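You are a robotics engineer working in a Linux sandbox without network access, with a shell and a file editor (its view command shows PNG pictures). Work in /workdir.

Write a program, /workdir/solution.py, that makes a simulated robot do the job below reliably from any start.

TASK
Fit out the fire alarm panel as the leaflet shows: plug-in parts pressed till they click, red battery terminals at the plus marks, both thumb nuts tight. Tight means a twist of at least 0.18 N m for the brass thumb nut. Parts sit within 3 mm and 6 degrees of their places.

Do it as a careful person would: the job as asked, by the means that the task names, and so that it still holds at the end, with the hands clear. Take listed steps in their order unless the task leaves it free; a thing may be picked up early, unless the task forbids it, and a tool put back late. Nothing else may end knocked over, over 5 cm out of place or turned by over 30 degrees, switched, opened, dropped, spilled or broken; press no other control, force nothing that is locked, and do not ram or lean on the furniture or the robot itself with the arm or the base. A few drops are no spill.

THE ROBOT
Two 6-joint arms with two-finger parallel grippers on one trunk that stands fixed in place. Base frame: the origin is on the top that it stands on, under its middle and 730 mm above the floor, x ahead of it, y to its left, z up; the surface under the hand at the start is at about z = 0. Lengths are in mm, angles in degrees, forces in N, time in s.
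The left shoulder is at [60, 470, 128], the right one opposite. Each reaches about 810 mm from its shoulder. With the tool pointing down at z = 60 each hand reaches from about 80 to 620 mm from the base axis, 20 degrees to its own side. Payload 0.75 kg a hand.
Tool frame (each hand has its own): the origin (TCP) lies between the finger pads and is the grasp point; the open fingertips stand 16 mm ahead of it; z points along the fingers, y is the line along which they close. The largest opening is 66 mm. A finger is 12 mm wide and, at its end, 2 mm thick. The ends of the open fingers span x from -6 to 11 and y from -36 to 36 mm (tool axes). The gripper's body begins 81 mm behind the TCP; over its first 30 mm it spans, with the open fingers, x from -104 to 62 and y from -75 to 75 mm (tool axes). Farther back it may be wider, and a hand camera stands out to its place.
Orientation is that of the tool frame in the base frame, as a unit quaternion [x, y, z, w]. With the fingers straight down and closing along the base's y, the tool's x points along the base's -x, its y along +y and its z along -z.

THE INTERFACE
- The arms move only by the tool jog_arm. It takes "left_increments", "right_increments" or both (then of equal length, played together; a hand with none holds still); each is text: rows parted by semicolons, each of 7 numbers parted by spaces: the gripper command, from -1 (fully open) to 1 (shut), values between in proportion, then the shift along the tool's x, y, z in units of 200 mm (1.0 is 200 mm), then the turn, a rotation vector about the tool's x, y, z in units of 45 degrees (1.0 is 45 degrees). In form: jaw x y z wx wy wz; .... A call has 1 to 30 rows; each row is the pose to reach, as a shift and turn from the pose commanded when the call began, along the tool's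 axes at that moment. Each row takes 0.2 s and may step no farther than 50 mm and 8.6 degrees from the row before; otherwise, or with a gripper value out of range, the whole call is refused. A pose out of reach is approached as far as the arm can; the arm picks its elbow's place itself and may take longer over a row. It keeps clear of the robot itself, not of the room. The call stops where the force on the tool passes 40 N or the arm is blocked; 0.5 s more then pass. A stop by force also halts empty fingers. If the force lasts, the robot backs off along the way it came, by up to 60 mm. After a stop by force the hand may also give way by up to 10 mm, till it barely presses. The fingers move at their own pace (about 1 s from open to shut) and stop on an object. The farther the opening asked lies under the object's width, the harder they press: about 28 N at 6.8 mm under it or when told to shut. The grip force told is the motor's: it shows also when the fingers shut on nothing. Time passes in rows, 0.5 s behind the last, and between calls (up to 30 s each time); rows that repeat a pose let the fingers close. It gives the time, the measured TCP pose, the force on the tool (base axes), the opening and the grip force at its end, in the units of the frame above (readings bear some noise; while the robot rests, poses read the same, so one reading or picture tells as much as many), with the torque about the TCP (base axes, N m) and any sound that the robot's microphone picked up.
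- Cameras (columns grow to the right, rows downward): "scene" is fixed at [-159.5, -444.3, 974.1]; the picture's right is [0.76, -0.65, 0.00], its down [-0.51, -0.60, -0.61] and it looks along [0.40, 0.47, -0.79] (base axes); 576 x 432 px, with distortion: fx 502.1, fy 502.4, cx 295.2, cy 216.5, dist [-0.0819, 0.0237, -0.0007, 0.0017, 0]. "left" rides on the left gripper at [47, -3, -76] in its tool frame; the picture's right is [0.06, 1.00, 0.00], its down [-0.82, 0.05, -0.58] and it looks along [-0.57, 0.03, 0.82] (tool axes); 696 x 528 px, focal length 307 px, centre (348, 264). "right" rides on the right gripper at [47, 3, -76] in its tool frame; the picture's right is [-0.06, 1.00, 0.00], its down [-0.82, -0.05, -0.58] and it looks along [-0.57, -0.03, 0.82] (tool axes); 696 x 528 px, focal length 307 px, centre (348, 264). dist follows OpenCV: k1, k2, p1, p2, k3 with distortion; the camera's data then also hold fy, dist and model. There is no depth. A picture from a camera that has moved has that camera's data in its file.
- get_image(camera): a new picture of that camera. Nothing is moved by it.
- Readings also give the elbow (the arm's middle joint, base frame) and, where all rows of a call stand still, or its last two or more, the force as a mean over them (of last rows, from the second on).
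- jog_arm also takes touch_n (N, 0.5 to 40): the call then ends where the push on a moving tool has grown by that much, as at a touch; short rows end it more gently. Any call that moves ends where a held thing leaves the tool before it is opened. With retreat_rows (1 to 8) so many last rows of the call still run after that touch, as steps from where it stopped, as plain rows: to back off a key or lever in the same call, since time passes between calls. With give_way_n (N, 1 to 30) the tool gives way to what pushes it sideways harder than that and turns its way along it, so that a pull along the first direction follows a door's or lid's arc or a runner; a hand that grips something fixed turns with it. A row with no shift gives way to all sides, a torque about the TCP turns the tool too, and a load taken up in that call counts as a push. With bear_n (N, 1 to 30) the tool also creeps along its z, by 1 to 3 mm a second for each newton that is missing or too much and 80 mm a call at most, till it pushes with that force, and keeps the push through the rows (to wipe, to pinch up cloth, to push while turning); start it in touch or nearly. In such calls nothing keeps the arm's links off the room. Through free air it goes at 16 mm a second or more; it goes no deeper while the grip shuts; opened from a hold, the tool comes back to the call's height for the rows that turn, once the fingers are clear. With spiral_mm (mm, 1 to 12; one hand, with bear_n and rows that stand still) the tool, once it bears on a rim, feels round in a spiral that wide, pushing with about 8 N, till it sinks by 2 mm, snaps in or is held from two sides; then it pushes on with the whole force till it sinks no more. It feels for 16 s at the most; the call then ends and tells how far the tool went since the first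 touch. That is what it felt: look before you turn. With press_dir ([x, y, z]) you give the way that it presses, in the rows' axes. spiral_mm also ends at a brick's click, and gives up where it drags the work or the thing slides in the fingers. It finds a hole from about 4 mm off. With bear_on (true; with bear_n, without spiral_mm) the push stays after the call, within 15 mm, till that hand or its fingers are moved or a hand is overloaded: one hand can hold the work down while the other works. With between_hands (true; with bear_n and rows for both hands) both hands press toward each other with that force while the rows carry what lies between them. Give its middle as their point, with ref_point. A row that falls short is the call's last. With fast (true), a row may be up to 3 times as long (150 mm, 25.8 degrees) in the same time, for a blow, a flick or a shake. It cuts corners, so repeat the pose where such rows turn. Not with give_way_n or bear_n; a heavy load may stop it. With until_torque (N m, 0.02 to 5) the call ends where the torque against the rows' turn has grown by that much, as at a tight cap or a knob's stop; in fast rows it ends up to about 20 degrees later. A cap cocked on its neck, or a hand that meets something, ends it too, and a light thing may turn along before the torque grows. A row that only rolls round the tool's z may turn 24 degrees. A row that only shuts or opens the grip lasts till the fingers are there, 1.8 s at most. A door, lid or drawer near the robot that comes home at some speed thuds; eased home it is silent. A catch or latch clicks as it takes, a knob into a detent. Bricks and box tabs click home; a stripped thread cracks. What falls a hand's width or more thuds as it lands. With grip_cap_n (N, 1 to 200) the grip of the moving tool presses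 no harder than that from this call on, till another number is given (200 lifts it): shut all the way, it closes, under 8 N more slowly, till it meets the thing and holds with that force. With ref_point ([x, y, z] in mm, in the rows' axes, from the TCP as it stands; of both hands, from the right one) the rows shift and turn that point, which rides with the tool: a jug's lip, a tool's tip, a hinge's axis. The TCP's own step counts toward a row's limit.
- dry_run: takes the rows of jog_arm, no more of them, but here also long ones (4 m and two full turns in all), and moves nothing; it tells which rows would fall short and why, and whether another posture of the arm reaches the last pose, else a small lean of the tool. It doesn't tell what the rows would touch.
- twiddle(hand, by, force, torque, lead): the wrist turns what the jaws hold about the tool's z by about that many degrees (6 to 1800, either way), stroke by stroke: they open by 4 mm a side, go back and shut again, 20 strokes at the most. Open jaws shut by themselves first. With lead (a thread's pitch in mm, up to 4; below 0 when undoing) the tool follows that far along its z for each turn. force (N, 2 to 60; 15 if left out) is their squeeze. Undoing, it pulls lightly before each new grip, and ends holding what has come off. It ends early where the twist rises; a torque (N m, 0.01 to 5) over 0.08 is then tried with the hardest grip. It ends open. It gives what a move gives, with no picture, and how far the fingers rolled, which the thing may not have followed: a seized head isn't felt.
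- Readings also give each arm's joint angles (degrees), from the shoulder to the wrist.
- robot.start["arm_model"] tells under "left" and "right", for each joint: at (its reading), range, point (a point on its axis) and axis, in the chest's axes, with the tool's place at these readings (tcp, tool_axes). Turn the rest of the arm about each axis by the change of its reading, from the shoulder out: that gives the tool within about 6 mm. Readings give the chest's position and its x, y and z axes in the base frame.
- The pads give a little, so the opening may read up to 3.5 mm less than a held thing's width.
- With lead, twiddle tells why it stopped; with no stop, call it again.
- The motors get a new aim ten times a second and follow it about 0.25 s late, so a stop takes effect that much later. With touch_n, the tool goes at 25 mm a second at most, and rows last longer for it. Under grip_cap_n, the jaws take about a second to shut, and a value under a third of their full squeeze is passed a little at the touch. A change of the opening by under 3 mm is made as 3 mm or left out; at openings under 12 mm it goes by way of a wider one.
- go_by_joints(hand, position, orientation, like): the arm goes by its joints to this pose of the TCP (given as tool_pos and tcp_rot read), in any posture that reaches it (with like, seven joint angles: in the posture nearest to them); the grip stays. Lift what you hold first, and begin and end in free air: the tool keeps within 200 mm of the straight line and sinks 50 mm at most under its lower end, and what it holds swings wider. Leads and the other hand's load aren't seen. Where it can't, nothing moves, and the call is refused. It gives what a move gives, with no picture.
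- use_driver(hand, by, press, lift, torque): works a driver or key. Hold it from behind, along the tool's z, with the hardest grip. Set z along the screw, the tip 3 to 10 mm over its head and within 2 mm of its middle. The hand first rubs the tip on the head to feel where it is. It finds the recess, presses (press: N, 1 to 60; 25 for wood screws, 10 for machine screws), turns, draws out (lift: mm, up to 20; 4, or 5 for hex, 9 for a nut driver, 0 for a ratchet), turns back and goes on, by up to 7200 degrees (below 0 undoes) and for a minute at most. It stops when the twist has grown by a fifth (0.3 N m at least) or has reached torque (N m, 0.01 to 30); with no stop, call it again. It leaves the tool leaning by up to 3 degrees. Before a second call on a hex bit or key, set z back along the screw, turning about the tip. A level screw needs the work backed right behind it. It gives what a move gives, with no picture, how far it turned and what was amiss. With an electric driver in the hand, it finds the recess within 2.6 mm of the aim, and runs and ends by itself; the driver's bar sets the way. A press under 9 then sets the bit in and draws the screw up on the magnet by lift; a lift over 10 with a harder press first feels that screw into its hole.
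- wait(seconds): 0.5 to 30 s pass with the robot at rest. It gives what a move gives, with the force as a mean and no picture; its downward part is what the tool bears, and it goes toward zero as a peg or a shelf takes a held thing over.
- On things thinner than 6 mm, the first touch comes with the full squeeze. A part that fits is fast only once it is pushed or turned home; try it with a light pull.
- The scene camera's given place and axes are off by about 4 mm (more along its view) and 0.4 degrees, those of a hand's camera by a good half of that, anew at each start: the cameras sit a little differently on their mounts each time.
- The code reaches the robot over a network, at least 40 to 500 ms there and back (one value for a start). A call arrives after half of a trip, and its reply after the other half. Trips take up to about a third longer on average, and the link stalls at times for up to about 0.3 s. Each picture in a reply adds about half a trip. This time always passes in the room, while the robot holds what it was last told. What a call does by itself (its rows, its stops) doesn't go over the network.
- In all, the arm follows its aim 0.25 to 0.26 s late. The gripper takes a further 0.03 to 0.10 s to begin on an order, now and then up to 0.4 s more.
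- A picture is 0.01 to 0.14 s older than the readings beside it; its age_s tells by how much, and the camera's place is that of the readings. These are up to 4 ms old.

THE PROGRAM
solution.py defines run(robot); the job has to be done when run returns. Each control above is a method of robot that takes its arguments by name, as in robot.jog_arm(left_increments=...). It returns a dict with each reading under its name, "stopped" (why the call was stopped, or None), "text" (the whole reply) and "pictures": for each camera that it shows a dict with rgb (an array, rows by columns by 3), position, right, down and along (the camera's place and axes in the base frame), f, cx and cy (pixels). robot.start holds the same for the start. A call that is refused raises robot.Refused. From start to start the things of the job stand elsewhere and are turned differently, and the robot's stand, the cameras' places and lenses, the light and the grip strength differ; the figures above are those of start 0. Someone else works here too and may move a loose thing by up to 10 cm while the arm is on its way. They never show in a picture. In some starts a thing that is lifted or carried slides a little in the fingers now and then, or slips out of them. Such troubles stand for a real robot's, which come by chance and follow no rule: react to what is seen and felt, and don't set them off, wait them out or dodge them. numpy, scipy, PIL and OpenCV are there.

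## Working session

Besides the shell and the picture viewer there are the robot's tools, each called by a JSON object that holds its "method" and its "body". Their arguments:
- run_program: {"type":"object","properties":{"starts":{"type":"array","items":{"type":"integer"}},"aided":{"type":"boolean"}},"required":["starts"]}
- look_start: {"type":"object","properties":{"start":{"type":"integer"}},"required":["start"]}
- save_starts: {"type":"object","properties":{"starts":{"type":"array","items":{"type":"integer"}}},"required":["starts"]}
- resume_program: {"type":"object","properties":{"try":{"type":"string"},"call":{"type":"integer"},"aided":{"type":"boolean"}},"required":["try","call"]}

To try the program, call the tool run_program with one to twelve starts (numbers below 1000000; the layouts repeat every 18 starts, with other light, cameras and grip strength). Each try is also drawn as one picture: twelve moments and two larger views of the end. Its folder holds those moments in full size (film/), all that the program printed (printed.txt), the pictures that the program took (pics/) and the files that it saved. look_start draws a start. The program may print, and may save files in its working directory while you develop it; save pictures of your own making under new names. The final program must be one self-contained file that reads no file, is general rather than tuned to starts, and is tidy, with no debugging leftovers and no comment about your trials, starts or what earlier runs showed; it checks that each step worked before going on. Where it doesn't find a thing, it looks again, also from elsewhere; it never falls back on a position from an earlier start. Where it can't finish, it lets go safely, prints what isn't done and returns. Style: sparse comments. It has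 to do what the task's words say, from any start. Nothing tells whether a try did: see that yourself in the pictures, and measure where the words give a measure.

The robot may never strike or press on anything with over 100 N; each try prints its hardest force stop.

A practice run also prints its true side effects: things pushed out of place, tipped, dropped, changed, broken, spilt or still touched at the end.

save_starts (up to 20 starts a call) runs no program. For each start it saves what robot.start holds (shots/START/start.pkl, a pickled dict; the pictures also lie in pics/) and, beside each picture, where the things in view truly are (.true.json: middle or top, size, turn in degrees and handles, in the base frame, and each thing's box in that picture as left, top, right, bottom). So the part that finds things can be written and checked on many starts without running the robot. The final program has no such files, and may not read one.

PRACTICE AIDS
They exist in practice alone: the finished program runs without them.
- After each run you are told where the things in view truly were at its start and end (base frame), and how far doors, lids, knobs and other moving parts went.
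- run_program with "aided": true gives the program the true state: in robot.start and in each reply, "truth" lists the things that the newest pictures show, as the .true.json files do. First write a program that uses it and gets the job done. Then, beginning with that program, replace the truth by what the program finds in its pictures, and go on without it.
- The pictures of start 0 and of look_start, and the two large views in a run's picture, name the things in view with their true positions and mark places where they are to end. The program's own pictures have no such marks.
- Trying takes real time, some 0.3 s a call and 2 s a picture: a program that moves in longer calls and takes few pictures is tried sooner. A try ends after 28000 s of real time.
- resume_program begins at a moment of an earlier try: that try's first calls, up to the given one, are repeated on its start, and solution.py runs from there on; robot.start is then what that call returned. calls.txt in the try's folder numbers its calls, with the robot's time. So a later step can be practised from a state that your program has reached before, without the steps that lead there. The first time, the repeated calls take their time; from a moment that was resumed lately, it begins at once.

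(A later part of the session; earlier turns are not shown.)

```bash
cd /workdir && cat src/20_edges.py src/25_detect.py src/27_held.py
```

```text
# ---------------------------------------------------------------- fitting models to pictures

class View:
    """A hand camera's picture, with the pose that it is believed to have."""

    def __init__(self, picture, camera, mount, gap):
        self.camera, self.mount, self.gap = camera, mount, gap
        self.f, self.centre = picture['f'], np.array([picture['cx'], picture['cy']], float)
        self.image = picture['rgb'].astype(np.float32)
        self.height, self.width = self.image.shape[:2]
        self.free = ~self.covered([solid.moved(self.tool) for solid in finger_solids(gap)], 4, True)

    @property
    def tool(self):
        return self.camera @ inv(self.mount)

    @property
    def eye(self):
        return self.camera[:3, 3]

    def table_tint(self):
        """The camera's colour cast, from the grey table to the sides of the robot."""
        uv = np.stack(np.meshgrid(np.arange(2, self.width, 5), np.arange(2, self.height, 5)), -1).reshape(-1, 2)
        x, y, _ = self.at_height(uv, 0).T
        uv = uv[self.free[uv[:, 1], uv[:, 0]] & (x > 120) & (x < 560) & (np.abs(y) < 540) & (np.abs(y) > 240)]
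        colours = self.image[uv[:, 1], uv[:, 0]]
        return np.median(colours / (colours.mean(1, keepdims=True) + 1), 0) if len(uv) > 300 else np.ones(3)

    def balance(self, tint):
        """Scales the picture so that the table has its usual grey."""
        small = cv2.resize(self.image, None, fx=0.125, fy=0.125, interpolation=cv2.INTER_AREA) / tint
        level = small.mean(2)
        greys = level[(np.ptp(small, axis=2) < 0.04 * level) & (level > 75)]
        gain = TABLE[0] / np.percentile(greys, 60) if len(greys) > 250 else 0.95
        self.image *= (np.clip(gain, 0.55, 1.6) / tint).astype(np.float32)
        self.soft = cv2.GaussianBlur(self.image, (0, 0), 0.9)
        small, level = small * np.clip(gain, 0.55, 1.6), level * np.clip(gain, 0.55, 1.6)
        weight = ((np.ptp(small, axis=2) < 0.06 * level) & (level > 75) & (level < 155)).astype(float)[..., None]
        local = (cv2.GaussianBlur(small * weight, (0, 0), 6) + 0.01 * TABLE) \
            / (cv2.GaussianBlur(weight, (0, 0), 6)[..., None] + 0.01)
        self.even = self.soft * cv2.resize(TABLE / local, (self.width, self.height)).astype(np.float32)

    def project(self, points):
        seen = carry(inv(self.camera), points)
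        return seen[..., :2] / np.maximum(seen[..., 2:], 1.0) * self.f + self.centre

    def rays(self, pixels):
        flat = (np.asarray(pixels, float) - self.centre) / self.f
        return np.concatenate([flat, np.ones_like(flat[..., :1])], -1) @ self.camera[:3, :3].T

    def at_height(self, pixels, z):
        rays = self.rays(pixels)
        return self.eye + rays * (z - self.eye[2]) / np.minimum(rays[..., 2:], -1e-3)

    def shows(self, points, margin=5):
        uv = self.project(points)
        inside = ((uv >= margin) & (uv < np.array([self.width, self.height]) - margin)).all(-1)
        inside &= carry(inv(self.camera), points)[..., 2] > 15
        cell = np.where(inside[..., None], uv, 0).astype(int)
        return inside & self.free[cell[..., 1], cell[..., 0]]

    def covered(self, solids, grow=0, to_bottom=False):
        mask = np.zeros((self.height, self.width), np.uint8)
        for solid in solids:
            if carry(inv(self.camera), solid.corners)[:, 2].max() < 15:
                continue
            uv = np.clip(self.project(solid.corners), -4000, 4000)
            if to_bottom:
                uv = np.r_[uv, np.c_[uv[len(uv) // 2:, 0], np.full(len(uv) // 2, self.height)]]
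            cv2.fillConvexPoly(mask, cv2.convexHull(np.round(uv).astype(np.int32)), 1)
        return cv2.dilate(mask, np.ones((2 * grow + 1,) * 2, np.uint8)) > 0

    def box(self, points, grow=0):
        uv = self.project(points)
        return uv.min(0) - grow, uv.max(0) + grow

    def scenery(self, solids, low=(0, 0), high=(696, 528)):
        """A model of those solids that reach into this part of the picture."""
        boxes = [self.box(solid.corners) for solid in solids]
        solids = [solid for solid, (a, b) in zip(solids, boxes) if (a < high).all() and (b > low).all()]
        return Model(solids) if solids else None

    def sees(self, points, solids, margin=5):
        """Which points show in the picture and are hidden by none of the solids."""
        shown, scenery = self.shows(points, margin), self.scenery(solids)
        if scenery and shown.any():
            depth = carry(inv(self.camera), points[shown])[:, 2]
            shown[shown] = scenery.cast(self, np.eye(4), self.project(points[shown]))[2] > depth - 3
        return shown

    def sample(self, pixels, image=None):
        grid = np.asarray(pixels, np.float32).reshape(len(pixels), -1, 2)
        values = cv2.remap(self.image if image is None else image, grid, None, cv2.INTER_LINEAR,
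                           borderMode=cv2.BORDER_REPLICATE)
        return values.reshape(*np.shape(pixels)[:-1], -1)


class Model:
    """Solids whose edges can be looked for in a picture."""

    def __init__(self, solids):
        self.solids = solids
        counts = [len(s.levels) for s in solids]
        self.first = np.cumsum([0] + counts[:-1])
        self.owner = np.repeat(np.arange(len(solids)), counts)
        self.normals = np.vstack([s.normals for s in solids]).astype(np.float32)
        self.levels = np.concatenate([s.levels for s in solids]).astype(np.float32)
        self.colours = np.array([s.colour for s in solids], float)[self.owner]
        self.opaque = np.array([s.colour != CLEAR for s in solids])[self.owner]
        self.edges = np.vstack([s.edges for s in solids])
        self.edge_owner = np.repeat(np.arange(len(solids)), [len(s.edges) for s in solids])
        self.corners = np.vstack([s.corners for s in solids])

    def cast(self, view, T, pixels):
        """The solid (or -1), the face and the depth seen at these pixels."""
        slope = (view.rays(pixels) @ T[:3, :3]).astype(np.float32) @ self.normals.T
        slope[np.abs(slope) < 1e-9] = 1e-9
        reach = (self.levels - self.normals @ carry(inv(T), view.eye).astype(np.float32)) / slope
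        entries = np.where(slope < 0, reach, -1e9)
        enter = np.maximum.reduceat(entries, self.first, 1)
        leave = np.minimum.reduceat(np.where(slope > 0, reach, 1e9), self.first, 1)
        enter = np.where((enter < leave) & (enter > 0), enter, 1e9)
        solid, depth = enter.argmin(1), enter.min(1)
        face = np.where(self.owner == solid[:, None], entries, -2e9).argmax(1)
        return np.where(depth < 1e8, solid, -1), face, depth

    def shades(self, T):
        return self.colours * (1 - 0.42 * self.opaque * np.clip(1 - self.normals @ T[2, :3], 0, 1))[:, None]

    def marks(self, view, T, spacing, scenery=None):
        """Visible points on the edges: place, normal in the picture, colour step, solids on both sides."""
        start, along = self.edges[:, 0], self.edges[:, 1] - self.edges[:, 0]
        ends = np.clip(view.project(carry(T, self.edges)), -700, 1400)
        length = np.linalg.norm(ends[:, 1] - ends[:, 0], axis=1)
        count = np.maximum(np.round(length / spacing), length > spacing / 2).astype(int)
        edge = np.repeat(np.arange(len(count)), count)
        part = (np.arange(len(edge)) - np.repeat(np.cumsum(count) - count, count) + 0.5) / count[edge]
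        points = start[edge] + along[edge] * part[:, None]
        keep = view.shows(carry(T, points))
        points, edge = points[keep], edge[keep]
        uv = view.project(carry(T, points))
        normal = unit(view.project(carry(T, points + 0.01 * along[edge])) - uv)[:, ::-1] * [-1, 1]
        depth = carry(inv(view.camera) @ T, points)[:, 2]
        own, clear, step, sides = False, True, 0, []
        for side in (-1, 1):
            solid, face, seen = self.cast(view, T, uv + 0.6 * side * normal)
            colour = np.where(solid[:, None] < 0, TABLE, self.shades(T)[face])
            own = own | (solid == self.edge_owner[edge]) & (np.abs(seen - depth) < 3)
            if scenery:
                _, face, other = scenery.cast(view, np.eye(4), uv + 1.5 * side * normal)
                colour = np.where((other < seen - 3)[:, None], scenery.shades(np.eye(4))[face], colour)
                seen = np.minimum(seen, other + 1)
            clear, step = clear & (seen > depth - 3), step + side * colour
            sides.append(solid)
        keep = own & clear & (np.linalg.norm(step, axis=1) > 12)
        return points[keep], normal[keep], step[keep], np.stack(sides, 1)[keep]


def find_edges(view, pixels, normals, steps, reach, signed):
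    """The shift along each normal to the edge that fits the colour step best, and its weight."""
    run = np.arange(-reach - 1, reach + 1.01, 0.5)
    line = pixels[:, None] + normals[:, None] * run[:, None]
    tangent = (normals[:, ::-1] * [1, -1])[:, None]
    profile = sum(view.sample(line + tangent * k) for k in (-1.5, 0, 1.5)) / 3
    change, run = profile[:, 3:] - profile[:, :-3], (run[3:] + run[:-3]) / 2
    gain = np.where(signed[:, None], (change * unit(steps)[:, None]).sum(2), np.linalg.norm(change, axis=2))
    peak = (gain[:, 1:-1] >= gain[:, 2:]) & (gain[:, 1:-1] > gain[:, :-2])
    score = np.where(peak, gain[:, 1:-1] * (1 - 0.5 * (run[1:-1] / reach) ** 2), -1)
    best, row = score.argmax(1) + 1, np.arange(len(pixels))
    a, b, c = gain[row, best - 1], gain[row, best], gain[row, best + 1]
    found = (score.max(1) > 3.5) & (b > 0.1 * signed * np.linalg.norm(steps, axis=1))
    moves = run[best] + 0.5 * np.clip((a - c) / (2 * (a - 2 * b + c) - 1e-9), -0.5, 0.5)
    return moves, np.where(found, np.minimum(b / 25, 1), 0)


class Fit:
    """A model's pose refined on a picture's edges, under a Gaussian prior on its twist from the guess."""

    def __init__(self, model, view, guess, spread, reaches=(6, 4, 2.5, 2), spacing=5, scenery=None, choose=None):
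        spread = np.asarray(spread, float)
        prior = np.linalg.inv(spread) if spread.ndim == 2 else np.diag(spread ** -2)
        self.pose, self.share, self.count, self.information, marked = guess, 0.0, 0, np.zeros((6, 6)), None
        for reach in reaches:
            if marked is None or np.abs(offset(self.pose, marked) / [4, 4, 4, 2, 2, 2]).max() > 1:
                marked = self.pose
                points, normals, steps, sides = model.marks(view, marked, spacing, scenery)
                use, signed = choose(points, steps, sides) if choose else (np.ones(len(points), bool),) * 2
                points, normals, steps, sides, signed = (a[use] for a in (points, normals, steps, sides, signed))
            if len(points) < 8:
                self.share, self.count = 0.0, 0
                return
            pixels = view.project(carry(self.pose, points))
            moves, strength = find_edges(view, pixels, normals, steps, reach, signed)
            goal = (pixels * normals).sum(1) + moves
            for softness in (1.0, 0.5, 0.33, 0.33):
                world = carry(self.pose, points)
                seen = carry(inv(view.camera), world)
                miss = goal - (view.project(world) * normals).sum(1)
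                pull = np.c_[normals, -(normals * seen[:, :2]).sum(1) / seen[:, 2]] * view.f / seen[:, 2:]
                pull = pull @ view.camera[:3, :3].T
                J = np.c_[pull, np.radians(np.cross(world - self.pose[:3, 3], pull))]
                weight = 2.5 * strength / (1 + (miss / (softness * reach)) ** 2) ** 2
                self.information = J.T @ (J * weight[:, None])
                wish = J.T @ (weight * miss) + prior @ offset(guess, self.pose)
                self.pose = nudge(self.pose, np.linalg.solve(self.information + prior, wish))
            self.points, self.sides, self.count = points, sides, len(points)
            self.matched = (strength > 0) & (np.abs(miss) < 1)
            self.share = float(self.matched.mean())


def best_of(model, view, guesses, reach, spacing=14):
    """Among poses, each slid over the picture by up to reach pixels, the one that lies best on edges."""
    soft = cv2.GaussianBlur(view.image, (0, 0), 1.5)
    slopes = np.concatenate([cv2.Sobel(soft, -1, 1, 0), cv2.Sobel(soft, -1, 0, 1)], 2) * view.free[..., None] / 8
    points, normals, steps, _ = model.marks(view, guesses[0], spacing)
    if len(points) < 20:
        return guesses[0]
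    wanted = np.c_[unit(steps) * normals[:, :1], unit(steps) * normals[:, 1:]].astype(np.float32)
    slides = np.array(list(itertools.product(np.arange(-reach, reach + 1, 2), repeat=2)))
    found = []
    for guess in guesses:
        pixels = np.round(view.project(carry(guess, points))).astype(int)
        cell = np.clip(pixels + slides[:, None], 0, [view.width - 1, view.height - 1])
        score = np.clip((slopes[cell[..., 1], cell[..., 0]] * wanted).sum(2), -6, 6).mean(1)
        found.append((score.max(), guess, slides[score.argmax()]))
    _, guess, slide = max(found, key=lambda item: item[0])
    middle = carry(guess, points).mean(0)
    return shift(*(view.at_height(view.project(middle) + slide, middle[2]) - middle)) @ guess


# ---------------------------------------------------------------- recognising loose parts

def likeness(rgb, colour, light, sheen=0.0, tolerance=4.0):
    """How well pixels fit a surface of this colour under some light in that range, from 0 to 1."""
    colour = np.array(colour, np.float32)
    level, hue = rgb.mean(-1), colour - colour.mean()
    tinge = rgb - level[..., None]
    lit = np.clip(tinge @ hue / (hue @ hue) if size(hue) > 20 else level / colour.mean(), *light)
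    rest = level - lit * colour.mean()
    rest -= np.clip(rest, -5 - sheen / 4, sheen)
    off = ((tinge - lit[..., None] * hue) ** 2).sum(-1) / (tolerance + 0.13 * lit * size(hue)) ** 2
    return np.exp(-0.5 * (off + (rest / 6) ** 2))


def surface(rgb, kind, solid, facing_up):
    if kind is COVER:
        blue = (rgb[..., 2] - rgb[..., 0]) / (rgb.mean(-1) + 1)
        tinted = np.clip((blue - 0.015) / 0.04, 0, 1) * likeness(rgb, solid.colour, (0.5, 1.3), 0, 12)
        return np.maximum(tinted, 0.8 * (rgb.min(-1) > 185))
    if max(solid.colour) < 80 and solid is not kind.solids[0]:
        return likeness(rgb, solid.colour, (0.25, 1.9 if facing_up else 1.3), 5, 6)
    light = kind.light if facing_up else (0.27 * kind.light[0], 0.7 * kind.light[1] - 0.25 * (kind is RELAY))
    sheen = kind.sheen if solid is kind.solids[0] else 60
    return likeness(rgb, solid.colour, light, sheen if facing_up else 0.6 * sheen, 8 if kind is NUT else 5)


def bare(rgb, kind):
    return 1 - surface(rgb, kind, kind.solids[0], True) if kind is COVER else likeness(rgb, TABLE, (0.6, 1.1), 0, 5)


class Patch:
    """A piece of a picture round a place, with the evidence for each of a kind's surfaces."""

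    def __init__(self, view, kind, place, slack, solids):
        self.view, self.kind, self.model = view, kind, Model(kind.solids)
        radius = size(kind.extent) / 2
        cube = np.array(list(itertools.product((-1, 1), repeat=3))) * 0.8
        inner, outer = view.box(place + cube * (radius + 2)), view.box(place + cube * (radius + 2 + slack))
        self.step = max(np.sqrt(np.prod(inner[1] - inner[0])) / (46 if radius < 40 else 80), 1)
        self.rim = int(np.clip((inner[0] - outer[0]).max() / self.step, 1, 40))
        count = np.minimum(((inner[1] - inner[0]) / self.step).astype(int), 160) + 2 * self.rim
        self.pixels = inner[0] + (np.stack(np.meshgrid(*map(np.arange, count)), -1) - self.rim) * self.step
        self.scenery = view.scenery(solids, *outer)
        self.shown = view.sample(self.pixels, np.pad(view.free[1:-1, 1:-1], 1).astype(np.float32))[..., 0] > 0.5
        ground = self.shown.copy()
        if self.scenery:
            depth = self.scenery.cast(view, np.eye(4), self.pixels.reshape(-1, 2))[2].reshape(ground.shape)
            ground &= depth > 1e8
            self.shown &= depth > carry(inv(view.camera), place)[2] - 3
        rgb = view.sample(self.pixels, view.soft)
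        greys = rgb[ground & (np.ptp(rgb, axis=2) < 0.09 * rgb.mean(2)) & (rgb.mean(2) > 68)]
        self.rgb = rgb = rgb * (TABLE / np.median(greys, 0) if len(greys) > 0.15 * ground.size else np.ones(3))
        self.likes = np.array([surface(rgb, kind, solid, up) for solid in kind.solids for up in (False, True)])
        other = np.maximum(bare(rgb, kind), 0.35)
        gains = self.likes - other
        self.gains = (np.concatenate([gains, -np.maximum(gains[:2].max(0), 0)[None] * ground]) * self.shown)

    def window(self, maps):
        return maps[..., self.rim:-self.rim, self.rim:-self.rim]

    def labels(self, T):
        """Which surface each pixel of the window would show; the last label is a band round the part."""
        pixels = self.pixels[self.rim:-self.rim, self.rim:-self.rim]
        solid, face, _ = self.model.cast(self.view, T, pixels.reshape(-1, 2))
        labels = np.where(solid < 0, -1, 2 * solid + (self.model.normals @ T[2, :3] > 0.7)[face])
        labels = labels.reshape(pixels.shape[:2])
        band = cv2.dilate((labels >= 0).astype(np.uint8), np.ones((7, 7), np.uint8)) > 0
        return np.where(band & (labels < 0), len(self.gains) - 1, labels)

    def slide(self, T, level):
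        """The best score within the slack, and the pose that has it: as high as before, or as far from the camera."""
        labels = self.labels(T)
        scores = sum(cv2.matchTemplate(gain.astype(np.float32), (labels == i).astype(np.float32), cv2.TM_CCORR)
                     for i, gain in enumerate(self.gains))
        row, column = np.unravel_index(scores.argmax(), scores.shape)
        centre = carry(T, self.kind.centre)
        pixel = self.view.project(centre) + (np.array([column, row]) - self.rim) * self.step
        place = self.view.at_height(pixel, centre[2]) if level else \
            self.view.eye + unit(self.view.rays(pixel)) * size(centre - self.view.eye)
        return scores.max(), shift(*(place - centre)) @ T

    def judge(self, T):
        """The score, the share of the part that looks right, the share of it in view, and the spill round it."""
        labels, shown = self.labels(T), self.window(self.shown)
        body, band = (labels >= 0) & (labels < len(self.likes)), labels == len(self.likes)
        gains = np.take_along_axis(self.window(self.gains), np.maximum(labels, 0)[None], 0)[0] * (labels >= 0)
        likes = np.take_along_axis(self.window(self.likes), np.clip(labels, 0, len(self.likes) - 1)[None], 0)[0]
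        core = (cv2.erode(body.astype(np.uint8), np.ones((3, 3), np.uint8)) > 0) & shown
        if core.sum() < 12:
            return 0, 0, 0, 1
        return gains.sum(), likes[core].mean(), shown[body].mean(), -gains[band].mean()


def rests_of(kind):
    if kind is BAR:
        return [(UPRIGHT, 180), ((0, 1, 0), 180)]
    if kind is BATTERY:
        return [(up, 360) for up in (UPRIGHT, (0, 1, 0), (1, 0, 0), (-1, 0, 0))]
    if kind is COVER:
        return [(UPRIGHT, 180)]
    if kind.round:
        return [(UPRIGHT, 1), ((0, 1, 0), 360), ((0, 0, -1), 1)]
    return [(UPRIGHT, 180), ((0, 1, 0), 360), ((1, 0, 0), 360), ((0, 0, -1), 180)]


def locate(view, kind, guesses, slack, solids, spread=(4, 4, 1.0, 0.4, 0.4, 6), level=True):
    """The part near one of the guessed poses, or None."""
    place = np.mean([carry(T, kind.centre) for T in guesses], 0)
    patch = Patch(view, kind, place, slack, solids)
    centred, found = Model([solid.moved(shift(*-kind.centre)) for solid in kind.solids]), []
    ranked, tried = sorted((patch.slide(T, level) for T in guesses), key=lambda item: -item[0]), collections.Counter()
    for score, T in ranked:
        up = Thing(kind, T).up
        if score <= 0 or tried[up] > 2 or score < (0.8 if tried[up] else 0.6) * ranked[0][0]:
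            continue
        tried[up] += 1
        reaches = np.maximum(np.array([3, 2, 1.2, 1, 1]) * patch.step, 2).round()
        fit = Fit(centred, view, T @ shift(*kind.centre), spread, reaches, max(patch.step * 1.5, 2.5), patch.scenery)
        T = fit.pose @ shift(*-kind.centre)
        score, right, shown, spill = patch.judge(T)
        found.append((score * fit.share, T, fit.share, right, shown, spill))
    if not found:
        return None
    _, T, share, right, shown, spill = max(found, key=lambda item: item[0])
    DBG['last'] = (share, right, shown, spill, patch, T, [f[0] for f in found])  # DBG
    if share < 0.55 or right < 0.5 or shown < 0.55 or spill > (0.3 if kind is BATTERY else 0.17):
        return None
    return Thing(kind, T, share * right * shown * (1 - spill), size(view.eye - place))


def blobs(view, kind, ground):
    """Places where the kind's colour shows in about the right amount."""
    ground = ground[::2, ::2]
    rgb, mask = view.even[::2, ::2][ground], np.zeros(ground.shape, np.uint8)
    mask[ground] = np.maximum(*(surface(rgb, kind, kind.solids[0], up) for up in (False, True))) - bare(rgb, kind) > 0.4
    _, _, stats, middles = cv2.connectedComponentsWithStats(cv2.morphologyEx(mask, cv2.MORPH_OPEN, np.ones((2, 2), np.uint8)))
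    a, b, c = sorted(kind.extent)
    for area, middle in zip(stats[1:, 4], middles[1:] * 2):
        place = view.at_height(middle, a * 0.7)
        ray = carry(inv(view.camera), place)
        area *= (2 * ray[2] / view.f) ** 2 * ray[2] / size(ray)
        if 0.25 * a * c < area < 1.3 * (a * b + b * c + a * c) and size(ray) < 420:
            yield place


def search(view, kind, place, solids):
    step = 7.5 if kind.extent[0] > 60 else 15
    guesses = [shift(*place[:2]) @ turn('z', yaw) @ kind.resting(up)
               for up, span in rests_of(kind) for yaw in np.arange(0, span, step)]
    DBG['searches'] = DBG.get('searches', 0) + 1  # DBG
    return locate(view, kind, guesses, 8 + 0.2 * kind.extent[0], solids)


def any_edge(points, steps, sides):
    return np.ones(len(points), bool), np.zeros(len(points), bool)


def in_fingers(view, kind, expected):
    """How a part sits in the hand, and how sure that is. The hand shades it, so edges of either sign count."""
    model, pads = Model(kind.solids), view.tool @ shift(*(TIP - [0, 0, 6]))
    points, normals, _, _ = model.marks(view, view.tool @ expected, 4)
    soft = cv2.GaussianBlur(np.sqrt(view.image + 10), (0, 0), 1.1)
    slopes = np.concatenate([cv2.Sobel(soft, -1, 1, 0), cv2.Sobel(soft, -1, 0, 1)], 2)
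    local, found = carry(inv(pads) @ view.tool @ expected, points), []
    slides = np.array(list(itertools.product(np.arange(-8, 8.1, 0.5), (-0.6, 0, 0.6), np.arange(-9, 9.1, 0.75))))
    for angle in np.arange(-21, 21.1, 3):
        places = carry(pads, carry(turn('y', angle), local) + slides[:, None])
        cell = np.clip(np.round(view.project(places)).astype(int), 0, [view.width - 1, view.height - 1])
        slope = slopes[cell[..., 1], cell[..., 0]]
        across = np.linalg.norm(slope[..., :3] * normals[:, :1] + slope[..., 3:] * normals[:, 1:], axis=2)
        along = np.linalg.norm(slope[..., :3] * normals[:, 1:] - slope[..., 3:] * normals[:, :1], axis=2)
        scores = np.clip((across - along) / 1.2, 0, 1).mean(1)
        scores -= 0.08 * np.minimum(np.hypot(np.linalg.norm(slides / [3, 3, 5], axis=1), angle / 6), 1.5)
        found.append((scores.max(), angle, slides[scores.argmax()]))
    score, angle, slide = max(found, key=lambda item: item[0])
    start = pads @ shift(*slide) @ turn('y', angle) @ inv(pads) @ view.tool @ expected
    axes = np.kron(np.eye(2), pads[:3, :3])
    spread = axes @ np.diag(np.array([1.5, 0.4, 1.5, 0.5, 1.5, 0.5]) ** 2) @ axes.T
    fit = Fit(Model([solid.moved(inv(pads) @ start) for solid in kind.solids]), view, pads, spread, (3, 2, 2), 3, choose=any_edge)
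    DBG['held'] = (score, angle, slide, fit.share)  # DBG
    return inv(view.tool) @ fit.pose @ inv(pads) @ start, fit.share
```

```bash
cd /workdir && cat src/40_world.py src/50_plan.py
```

```text
# ---------------------------------------------------------------- what stands where

WORK_AREA = np.array([[-440, -456], [340, 560]])
LEAFLET_WIDTH, LEAFLET_HEIGHT, LEAFLET_LEAN = 420, 297, 30


def block(x0, x1, y0, y1, top):
    return shift((x0 + x1) / 2, (y0 + y1) / 2), np.array([(x1 - x0) / 2, (y1 - y0) / 2, top]), 0


def post(place, radius, top):
    return shift(*place[:2]), np.array([radius, radius, top]), radius


def solid_of(box, colour=BLACK):
    T, half, rounding = box
    outline = circle(0, 0, 2 * half[0], 10) if rounding else rectangle(0, 0, *2 * half[:2])
    return prism(outline, -half[2] * (T[2, 3] > 0), half[2], colour).moved(T)


def corners_of(box, scale=1.0):
    return carry(box[0], np.array(list(itertools.product((-1, 1), repeat=3))) * box[1] * scale)


class Space:
    """Obstacles: boxes, each a pose, three half lengths and the radius of its edges along z."""

    def __init__(self, boxes):
        poses, self.halves, self.radii = map(np.array, zip(*boxes))
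        self.axes, self.places = poses[:, :3, :3], poses[:, None, :3, 3]

    def distances(self, points, chosen=slice(None)):
        over = np.abs((points - self.places[chosen]) @ self.axes[chosen]) - self.halves[chosen, None]
        radii = self.radii[chosen, None]
        flat = np.hypot(np.maximum(over[..., 0] + radii, 0), np.maximum(over[..., 1] + radii, 0)) - radii
        return np.hypot(np.maximum(flat, 0), np.maximum(over[..., 2], 0))

    def clearance(self, points):
        """Each point's distance from the nearest obstacle, at least where that is under 60 mm."""
        middle = points.mean(0, keepdims=True)
        near = self.distances(middle)[:, 0] < np.linalg.norm(points - middle, axis=1).max() + 60
        return self.distances(points, near).min(0, initial=200)


def find_leaflet(views):
    """The pose of the leaflet's foot, from its pale outline in several views."""
    t, lean = np.linspace(0.04, 0.96, 14), np.radians(LEAFLET_LEAN)
    slope, across = np.array([np.sin(lean), 0, np.cos(lean)]), np.array([0, 1.0, 0])
    outline = np.r_[np.outer(t - 0.5, across) * LEAFLET_WIDTH,
                    np.vstack([np.outer(t, slope) * LEAFLET_HEIGHT + side * across * LEAFLET_WIDTH / 2 for side in (-1, 1)])]
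    inward = np.repeat([slope, across, -across], len(t), 0)
    pictures = [cv2.GaussianBlur(view.image @ np.float32([2.3, 0.3, -1.6]), (0, 0), 1.5) for view in views]
    for view, picture in zip(views, pictures):
        picture[~view.free | view.covered([solid_of(block(-100, 100, -165, 165, RIM_TOP))], 2)] = np.nan
    best = np.array([148.0, 0.0, 0.0])
    for spans, steps, width in (((48, 120, 12), (6, 8, 3), 6), ((8, 10, 3), (2, 2, 0.75), 3)):
        tries = best + np.array(list(itertools.product(*(np.arange(-a, a + 0.1, b) for a, b in zip(spans, steps)))))
        tries = tries[tries[:, 0] - 165 * np.abs(np.radians(tries[:, 2])) > 92]
        poses = np.array([shift(x, y) @ turn('z', yaw) for x, y, yaw in tries])
        inner, outer = ((outline + side * width * inward) @ poses[:, :3, :3].transpose(0, 2, 1) + poses[:, None, :3, 3]
                        for side in (1, -1))
        scores = 0
        for view, picture in zip(views, pictures):
            step = view.sample(view.project(inner), picture) - view.sample(view.project(outer), picture)
            scores += np.nansum(np.clip(step[..., 0], -30, 30) * view.shows(inner), 1)
        best = tries[scores.argmax()]
    log('leaflet', best, scores.max())  # DBG
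    return shift(*best[:2]) @ turn('z', best[2])


class World:
    def __init__(self, arms, leaflet):
        self.arms, self.things = arms, []
        self.panel = panel_solids()
        face = leaflet @ turn('y', LEAFLET_LEAN) @ shift(30, 0, LEAFLET_HEIGHT / 2)
        self.leaflet = face, np.array([31, LEAFLET_WIDTH / 2 + 2, LEAFLET_HEIGHT / 2]), 0
        behind = leaflet @ shift(160), np.array([90, LEAFLET_WIDTH / 2, 110]), 0
        self.stands = [post(arms[0].base[:3, 3], radius, top) for radius, top in ((52, 50), (40, 900))]
        for arm in arms:
            self.stands += [post(carry(arm.base, arm.shoulder), radius, top) for radius, top in ((104, 22), (72, 200))]
        (_, y0), (x1, y1) = WORK_AREA
        beyond = [block(x1, 900, -900, 900, 900), block(-900, x1, y1 + 30, 900, 130),
                  block(-170, x1, -900, y0, 88), block(125, x1, -900, y0 - 10, 300)]
        tray = [block(-100, 100, -165, 165, BLOCK_TOP), block(-74, -42, 63, 141, BLOCK_TOP + SOCKET_DEPTH)]
        tray += [block(x - 2, x + 2, -165, 165, RIM_TOP) for x in (-98.5, 98.5)]
        tray += [block(-100, 100, y - 2, y + 2, RIM_TOP) for y in (-163.5, 163.5)]
        self.studs = [post((0, y), 3, STUD_TOP) for y in STUDS]
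        self.fixed = [self.leaflet, behind, *self.stands, *beyond, *tray, *self.studs]
        lugs = [block(-13, 13, y - 12, y + 12, 2) for y in (-174, 174)]
        self.backdrop = [solid_of(box, (175, 170, 160)) for box in (self.leaflet, behind, *lugs)]
        self.backdrop += map(solid_of, self.stands)

    def loose(self, kind=None):
        return [thing for thing in self.things if not thing.fitted and kind in (None, thing.kind)]

    def missing(self):
        return [kind for kind in KINDS if sum(thing.kind is kind for thing in self.things) < kind.count]

    def solids(self, but=None):
        return self.panel + self.backdrop + [s for thing in self.things if thing is not but for s in thing.solids()]

    def space(self, arm, but=None):
        other = self.arms[1 - self.arms.index(arm)]
        idle = other.rest_pose() @ shift(-25, 0, -100), np.array([95, 80, 120]), 0
        return Space([*self.fixed, idle, *(thing.box() for thing in self.things if thing is not but)])

    def ground(self, view):
        """The pixels that should show the bare table."""
        pixels = np.stack(np.meshgrid(np.arange(0, view.width, 4), np.arange(0, view.height, 4)), -1)
        places = view.at_height(pixels + 1.5, 10)[..., :2]
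        inside = ((places > WORK_AREA[0]) & (places < WORK_AREA[1])).all(-1).astype(np.uint8)
        inside = cv2.resize(inside, (view.width, view.height), interpolation=cv2.INTER_NEAREST) > 0
        return inside & view.free & ~view.covered(self.solids(), 3)

    def take_in(self, view):
        """Follows the known loose parts in a view, and adds those that are new."""
        for thing in sorted(self.loose(), key=lambda thing: size(thing.centre - view.eye)):
            distance, solids = size(thing.centre - view.eye), self.solids(thing)
            if distance > 380 or view.shows(corners_of(thing.box(), 0.8)).mean() < 0.6:
                continue
            seen = locate(view, thing.kind, [thing.pose], 9, solids)
            if seen:
                thing.misses = 0
                if seen.quality / distance > 0.8 * thing.quality / thing.distance or size(seen.centre - thing.centre) > 8:
                    thing.lay(seen.pose)
                    thing.quality, thing.distance = seen.quality, distance
            elif view.sees(corners_of(thing.box()), solids).all():
                log('   missed', thing.kind.name, thing.centre, np.array(DBG['last'][:4]))  # DBG
                thing.misses += 1
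                if thing.misses > 1:
                    self.things.remove(thing)
        ground, solids = self.ground(view), self.solids()
        if not ground.any():
            return
        found = [search(view, kind, place, solids) for kind in KINDS for place in blobs(view, kind, ground)]
        for thing in sorted(filter(None, found), key=lambda thing: -thing.quality):
            self.add(thing.lay(thing.pose))

    def add(self, thing):
        """Takes a find as real unless something better known stands in its place."""
        def overlaps(a, b):
            return Space([b]).clearance(np.r_[corners_of(a, 0.5), [a[0][:3, 3]]]).min() == 0

        rivals = [other for other in self.things if overlaps(thing.box(), other.box()) or overlaps(other.box(), thing.box())]
        if thing.quality > 0.4 and all(not other.fitted and other.quality < 0.85 * thing.quality for other in rivals) \
                and not any(overlaps(thing.box(), box) for box in (self.leaflet, *self.stands)):
            log('   new', thing.kind.name, thing.centre, thing.up, '%.2f' % thing.quality, [o.kind.name for o in rivals])  # DBG
            self.things = [other for other in self.things if other not in rivals] + [thing]


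# ---------------------------------------------------------------- choosing grips and ways

WIDEST, BACK_OFF, LIFT = 54, 42, 22
Plan = collections.namedtuple('Plan', 'cost arm grip width opening goal final')


def hand_outline(gap):
    """Points on the hand, in its own frame, and the room that each one needs."""
    sections, points = np.array(FINGER[::-1], float).T, []
    for z in (16, 12, 7, 1, -6, -14, -23, -33, -43, -52, -66):
        x0, x1, y0, y1 = (np.interp(z, sections[0], column) for column in sections[1:])
        points += [(x, side * (gap / 2 + y), z) for x in np.linspace(x0, x1, 4) for y in (y0, y1) for side in (-1, 1)]
    points += itertools.product((-38, -4, 30), np.linspace(-75, 75, 7), (-81, -100))
    camera = (54, -70), (42, -76), (62, -82), (55, -110), (-60, -84), (-83, -88), (-106, -92), (-118, -115), (-70, -130)
    points += [(x, y, z) for x, z in camera for y in (-25, 0, 25)]
    points += [(x, y, z) for x, y in circle(0, 0, 80, 8) for z in (-135, -175, -215)]
    points = np.array(points, float)
    return points, 1.5 + 0.06 * (TIP[2] - points[:, 2])


class Sweep:
    """The room round an arm with its fingers at some gap, and perhaps with a load."""

    def __init__(self, arm, space, gap, load=None, extra=0.0):
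        self.arm, self.space = arm, space
        self.points, self.needs = hand_outline(gap)
        if load is not None:
            counts = np.ceil(load[1] / 6).astype(int) + 1
            grid = carry(load[0], list(itertools.product(*map(np.linspace, -load[1], load[1], counts))))
            self.points, self.needs = np.r_[self.points, grid], np.r_[self.needs, np.full(len(grid), 3.0)]
        self.needs = self.needs + extra

    def room(self, q):
        """The least ratio of room to need; under 1 is too tight."""
        T = self.arm.tool(q)
        points = carry(T, self.points)
        forearm = np.linspace(carry(T, (0, 0, -HAND)), (self.arm.base @ self.arm.elbow(q))[:3, 3], 7)[:-2]
        return min((np.minimum(self.space.clearance(points), points[:, 2]) / self.needs).min(),
                   self.space.clearance(forearm).min() / 45)

    def cost(self, T):
        """How awkward it is to work at this tool pose, to back off from it and to lift; None where it can't be done."""
        arm = self.arm
        margin, room = arm.margin(T), 9.0
        if margin < 0 or min(arm.margin(arm.reachable(P)) for P in (T @ shift(z=-BACK_OFF), shift(z=LIFT) @ T)) < 0:
            return None
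        for share in (0, 0.3, 0.6, 1):
            room = min(room, self.room(arm.aim(arm.reachable(T @ shift(z=-share * BACK_OFF)))))
            if room < 1:
                return None
        return max(0, 1 - margin / 14) + max(0, 1 - (room - 1) / 0.8)

    def raised(self, T, height, back=0):
        T = self.arm.reachable(shift(-back, 0, max(height - T[2, 3], 0)) @ T)
        return np.clip(self.arm.aim(T), JOINT_LOW, JOINT_HIGH)

    def clear(self, stations, room):
        legs = zip(stations, stations[1:])
        return all(self.room(q) >= room for a, b in legs for q in self.arm.between(a, b, 18))

    def way(self, goal):
        """Joint vectors that lead up, across and down to the goal, no higher than need be."""
        arm, start, end = self.arm, self.arm.tool(), self.raised(goal, 0)
        rooms = [min(1, 0.85 * self.room(q)) for q in (arm.q, end)]
        options = itertools.product((0, 70, 90, 110, 135, 160, 200, 250, 310), (0, 70, -70, 140))
        for height, back in sorted(options, key=lambda option: option[0] + abs(option[1])):
            a, b = self.raised(start, height), self.raised(goal, height)
            across = [a, self.raised(arm.tool((a + b) / 2), height, back), b] if back else [a, b]
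            if self.clear(across, 1) and self.clear([arm.q, a], rooms[0]) and self.clear([end, b], rooms[1]):
                log('   way', height, back)  # DBG
                path = arm.between(arm.q, a, 18) + [q for p, r in zip(across, across[1:]) for q in arm.between(p, r, 29)]
                return path + [b] + arm.between(b, end, 14)
        raise Trouble('there is no clear way for the %s arm' % arm.side)


def next_up(kind, up):
    """The side to turn upward next, by a quarter turn about an axis that the fingers can span."""
    if up[2] == 0 and abs(np.cross(up, UPRIGHT) @ kind.extent) <= WIDEST:
        return UPRIGHT
    return (0, 1, 0) if up[2] and kind.extent[0] <= WIDEST else (1, 0, 0)


def grip_at(tip, across, direction):
    axes = np.array([np.cross(across, direction), across, direction]).T
    return pose(axes, tip - axes @ TIP)


def turning_grips(kind, up, new_up):
    """Grips that slant so far that the hand clears the table before and after a quarter turn."""
    up, new_up = np.array(up), np.array(new_up)
    across = np.cross(up, new_up)
    for tilt, cost in ((38, 0), (35, 0.3), (41, 0.3), (32, 0.8)):
        direction = -up * np.cos(np.radians(tilt)) - new_up * np.sin(np.radians(tilt))
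        tip = kind.centre + [0, 0, kind.foot / 2] + 5 * direction
        for axis, least in ((up, 2.6 + 5.1 * np.sin(np.radians(tilt))), (new_up, 7.0)):
            tip = tip + axis * max(0, least - (tip - kind.centre) @ axis - abs(kind.extent @ axis) / 2)
        yield cost, grip_at(tip, across, direction), abs(kind.extent @ across)


def level_grips(kind, up):
    """Grips from above."""
    up = np.array(up)
    height = abs(kind.extent @ up)
    for across in np.r_[np.eye(3), -np.eye(3)]:
        width, along = abs(kind.extent @ across), np.cross(across, up)
        if across @ up or width > WIDEST or kind.round and across[0] and up[2]:
            continue
        length = abs(kind.extent @ along)
        slides = (0, 12, -12, 20, -20, 27, -27) if length > 90 else (0,)
        for lean, slide, share in itertools.product((0, 10, -10, 20, -20, 30, -30), slides, (1, 0.65)):
            direction = -up * np.cos(np.radians(lean)) + along * np.sin(np.radians(lean))
            depth = min(max(0.6 * height, 12), 20, height - 2.6 - 5.1 * abs(direction @ along) - 1.3 * kind.foot * up[2]) * share
            tip = kind.centre + up * (height / 2 - depth) + along * slide + (direction @ along) * along * depth / 2
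            if up[2] == 0 and across[2] == 0:
                tip[2] += kind.foot / 2
            cost = (lean / 15) ** 2 + abs(slide) / 15 + 2 * (1 - share) + 0.4 * (width > length) + (across[2] != 0)
            if depth > 5 and (share == 1 or depth > 7.5):
                yield cost, grip_at(tip, across, direction), width


class Planner:
    """Finds the next move of a part: into its place, or to a spot on the table from where that gets easier."""

    def __init__(self, world, thing, seats, avoid=()):
        self.world, self.thing, self.kind, self.avoid = world, thing, thing.kind, avoid
        self.spaces = {arm: world.space(arm, thing) for arm in world.arms}
        self.sweeps = {}
        self.endings = self.ways_in(seats)

    def cost(self, arm, gap, T):
        if (arm, gap) not in self.sweeps:
            self.sweeps[arm, gap] = Sweep(arm, self.spaces[arm], gap)
        return self.sweeps[arm, gap].cost(T)

    def ways_in(self, seats):
        plans = []
        for cost, grip, width in sorted(level_grips(self.kind, UPRIGHT), key=lambda option: option[0]):
            if plans and cost > min(plans)[0] + 1.5 or self.kind is NUT and grip[2, 2] > -0.999:
                continue
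            for arm, seat in itertools.product(self.world.arms, seats):
                more = self.cost(arm, width + 5, seat @ grip)
                if more is not None:
                    facing = 0.002 * abs(arm.aim(seat @ grip)[5]) + 1e-6 * len(plans)
                    plans.append(Plan(cost + more + facing, arm, grip, width, None, seat, True))
        return [plan for plan in sorted(plans) if plan.cost < min(plans).cost + 2][:16]

    def picks(self, T, plans):
        """Those plans that can start with the part at this pose, with the cost of that added."""
        spins = range(0, 360, 30) if self.kind.round and abs(T[2, 2]) > 0.9 else (0,)
        for plan, spin in itertools.product(plans, spins):
            grip = turn('z', spin) @ plan.grip
            for slack, penalty in ((14, 0), (8, 0.6)):
                opening = min(plan.width + slack, 66)
                more = self.cost(plan.arm, opening, T @ grip)
                if more is not None:
                    more += penalty + 0.001 * abs(plan.arm.aim(T @ grip)[5])
                    more += 3 * sum(arm is plan.arm and size(P[:3] - (T @ grip)[:3]) < 6 and size(P[:3, :3] - (T @ grip)[:3, :3]) < 0.3
                                    for arm, P in self.avoid)
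                    goal = None if plan.goal is None else plan.goal @ turn('z', -spin)
                    yield plan._replace(cost=plan.cost + more, grip=grip, opening=opening, goal=goal)
                    break

    def starts(self, grips):
        return [Plan(cost + 0.5 * (arm is not self.endings[0].arm), arm, grip, width, None, None, False)
                for cost, grip, width in grips for arm in self.world.arms]

    def onward(self, T):
        """The cost of the next pick if the part stood like this, or None."""
        up = Thing(self.kind, T).up
        plans = self.endings[:6] if up == UPRIGHT else self.starts(list(turning_grips(self.kind, up, next_up(self.kind, up)))[:1])
        plan = next(self.picks(T, plans), None)
        return plan and plan.cost - (self.endings[0].cost if up == UPRIGHT else 0)

    def spots(self):
        """Free places on the table, the handiest first."""
        (x0, y0), (_, y1) = WORK_AREA
        grid = np.array(list(itertools.product(np.arange(x0 + 120, 140, 25.0), np.arange(y0 + 70, y1 - 90, 25.0), [5.0])))
        grid = np.r_[[[*self.thing.centre[:2], 5]], grid]
        free = Space([*self.world.fixed, block(-100, 100, -186, 186, 10),
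                      *(thing.box() for thing in self.world.things if thing is not self.thing)]).distances(grid).min(0)
        free -= max(size(self.kind.extent[:2]), size(self.kind.extent[::2]) * (self.thing.up != UPRIGHT)) / 2
        costs = (np.linalg.norm(grid - self.thing.centre, axis=1) / 250 + np.maximum(0, 45 - free) / 25
                 + np.linalg.norm(grid - self.endings[0].goal[:3, 3], axis=1) / 500)
        return [(costs[i], grid[i]) for i in np.argsort(costs) if free[i] > 14]

    def move(self, grips, new_up):
        picks = sorted(self.picks(self.thing.pose, self.starts(grips)), key=lambda plan: plan.cost)
        picks = [plan for arm in self.world.arms for plan in [plan for plan in picks if plan.arm is arm][:3]]
        best = Plan(np.inf, *[None] * 6)
        for cost, spot in self.spots() if picks else ():
            if cost + min(plan.cost for plan in picks) > best.cost - 0.5:
                break
            for yaw in range(0, 360, 20):
                goal = shift(*spot[:2]) @ turn('z', yaw) @ self.kind.resting(new_up)
                onward = self.onward(goal) if any(plan.arm.margin(goal @ plan.grip) > 0 for plan in picks) else None
                for plan in picks if onward is not None else ():
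                    swing = size(plan.arm.aim(goal @ plan.grip) - plan.arm.aim(self.thing.pose @ plan.grip))
                    total = cost + plan.cost + onward + swing / 500
                    more = self.cost(plan.arm, plan.opening, goal @ plan.grip) if total < best.cost else None
                    if more is not None and total + more < best.cost:
                        best = plan._replace(cost=total + more, goal=goal)
        return best if best.arm else None

    def plan(self):
        kind, up = self.kind, self.thing.up
        if not self.endings:
            raise Trouble('no hand has room at the place of the %s' % kind.name)
        if up == UPRIGHT:
            plan = min(self.picks(self.thing.pose, self.endings), key=lambda plan: plan.cost, default=None)
            good = plan and plan.cost < self.endings[0].cost + 2.8
        else:
            plan = self.move(list(turning_grips(kind, up, next_up(kind, up))), next_up(kind, up))
            good = plan and plan.cost < 5.5
        plan = plan if good else self.move(list(level_grips(kind, up)), up) or plan
        if not plan:
            raise Trouble('no hand can take the %s where it lies' % kind.name)
        return plan
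```

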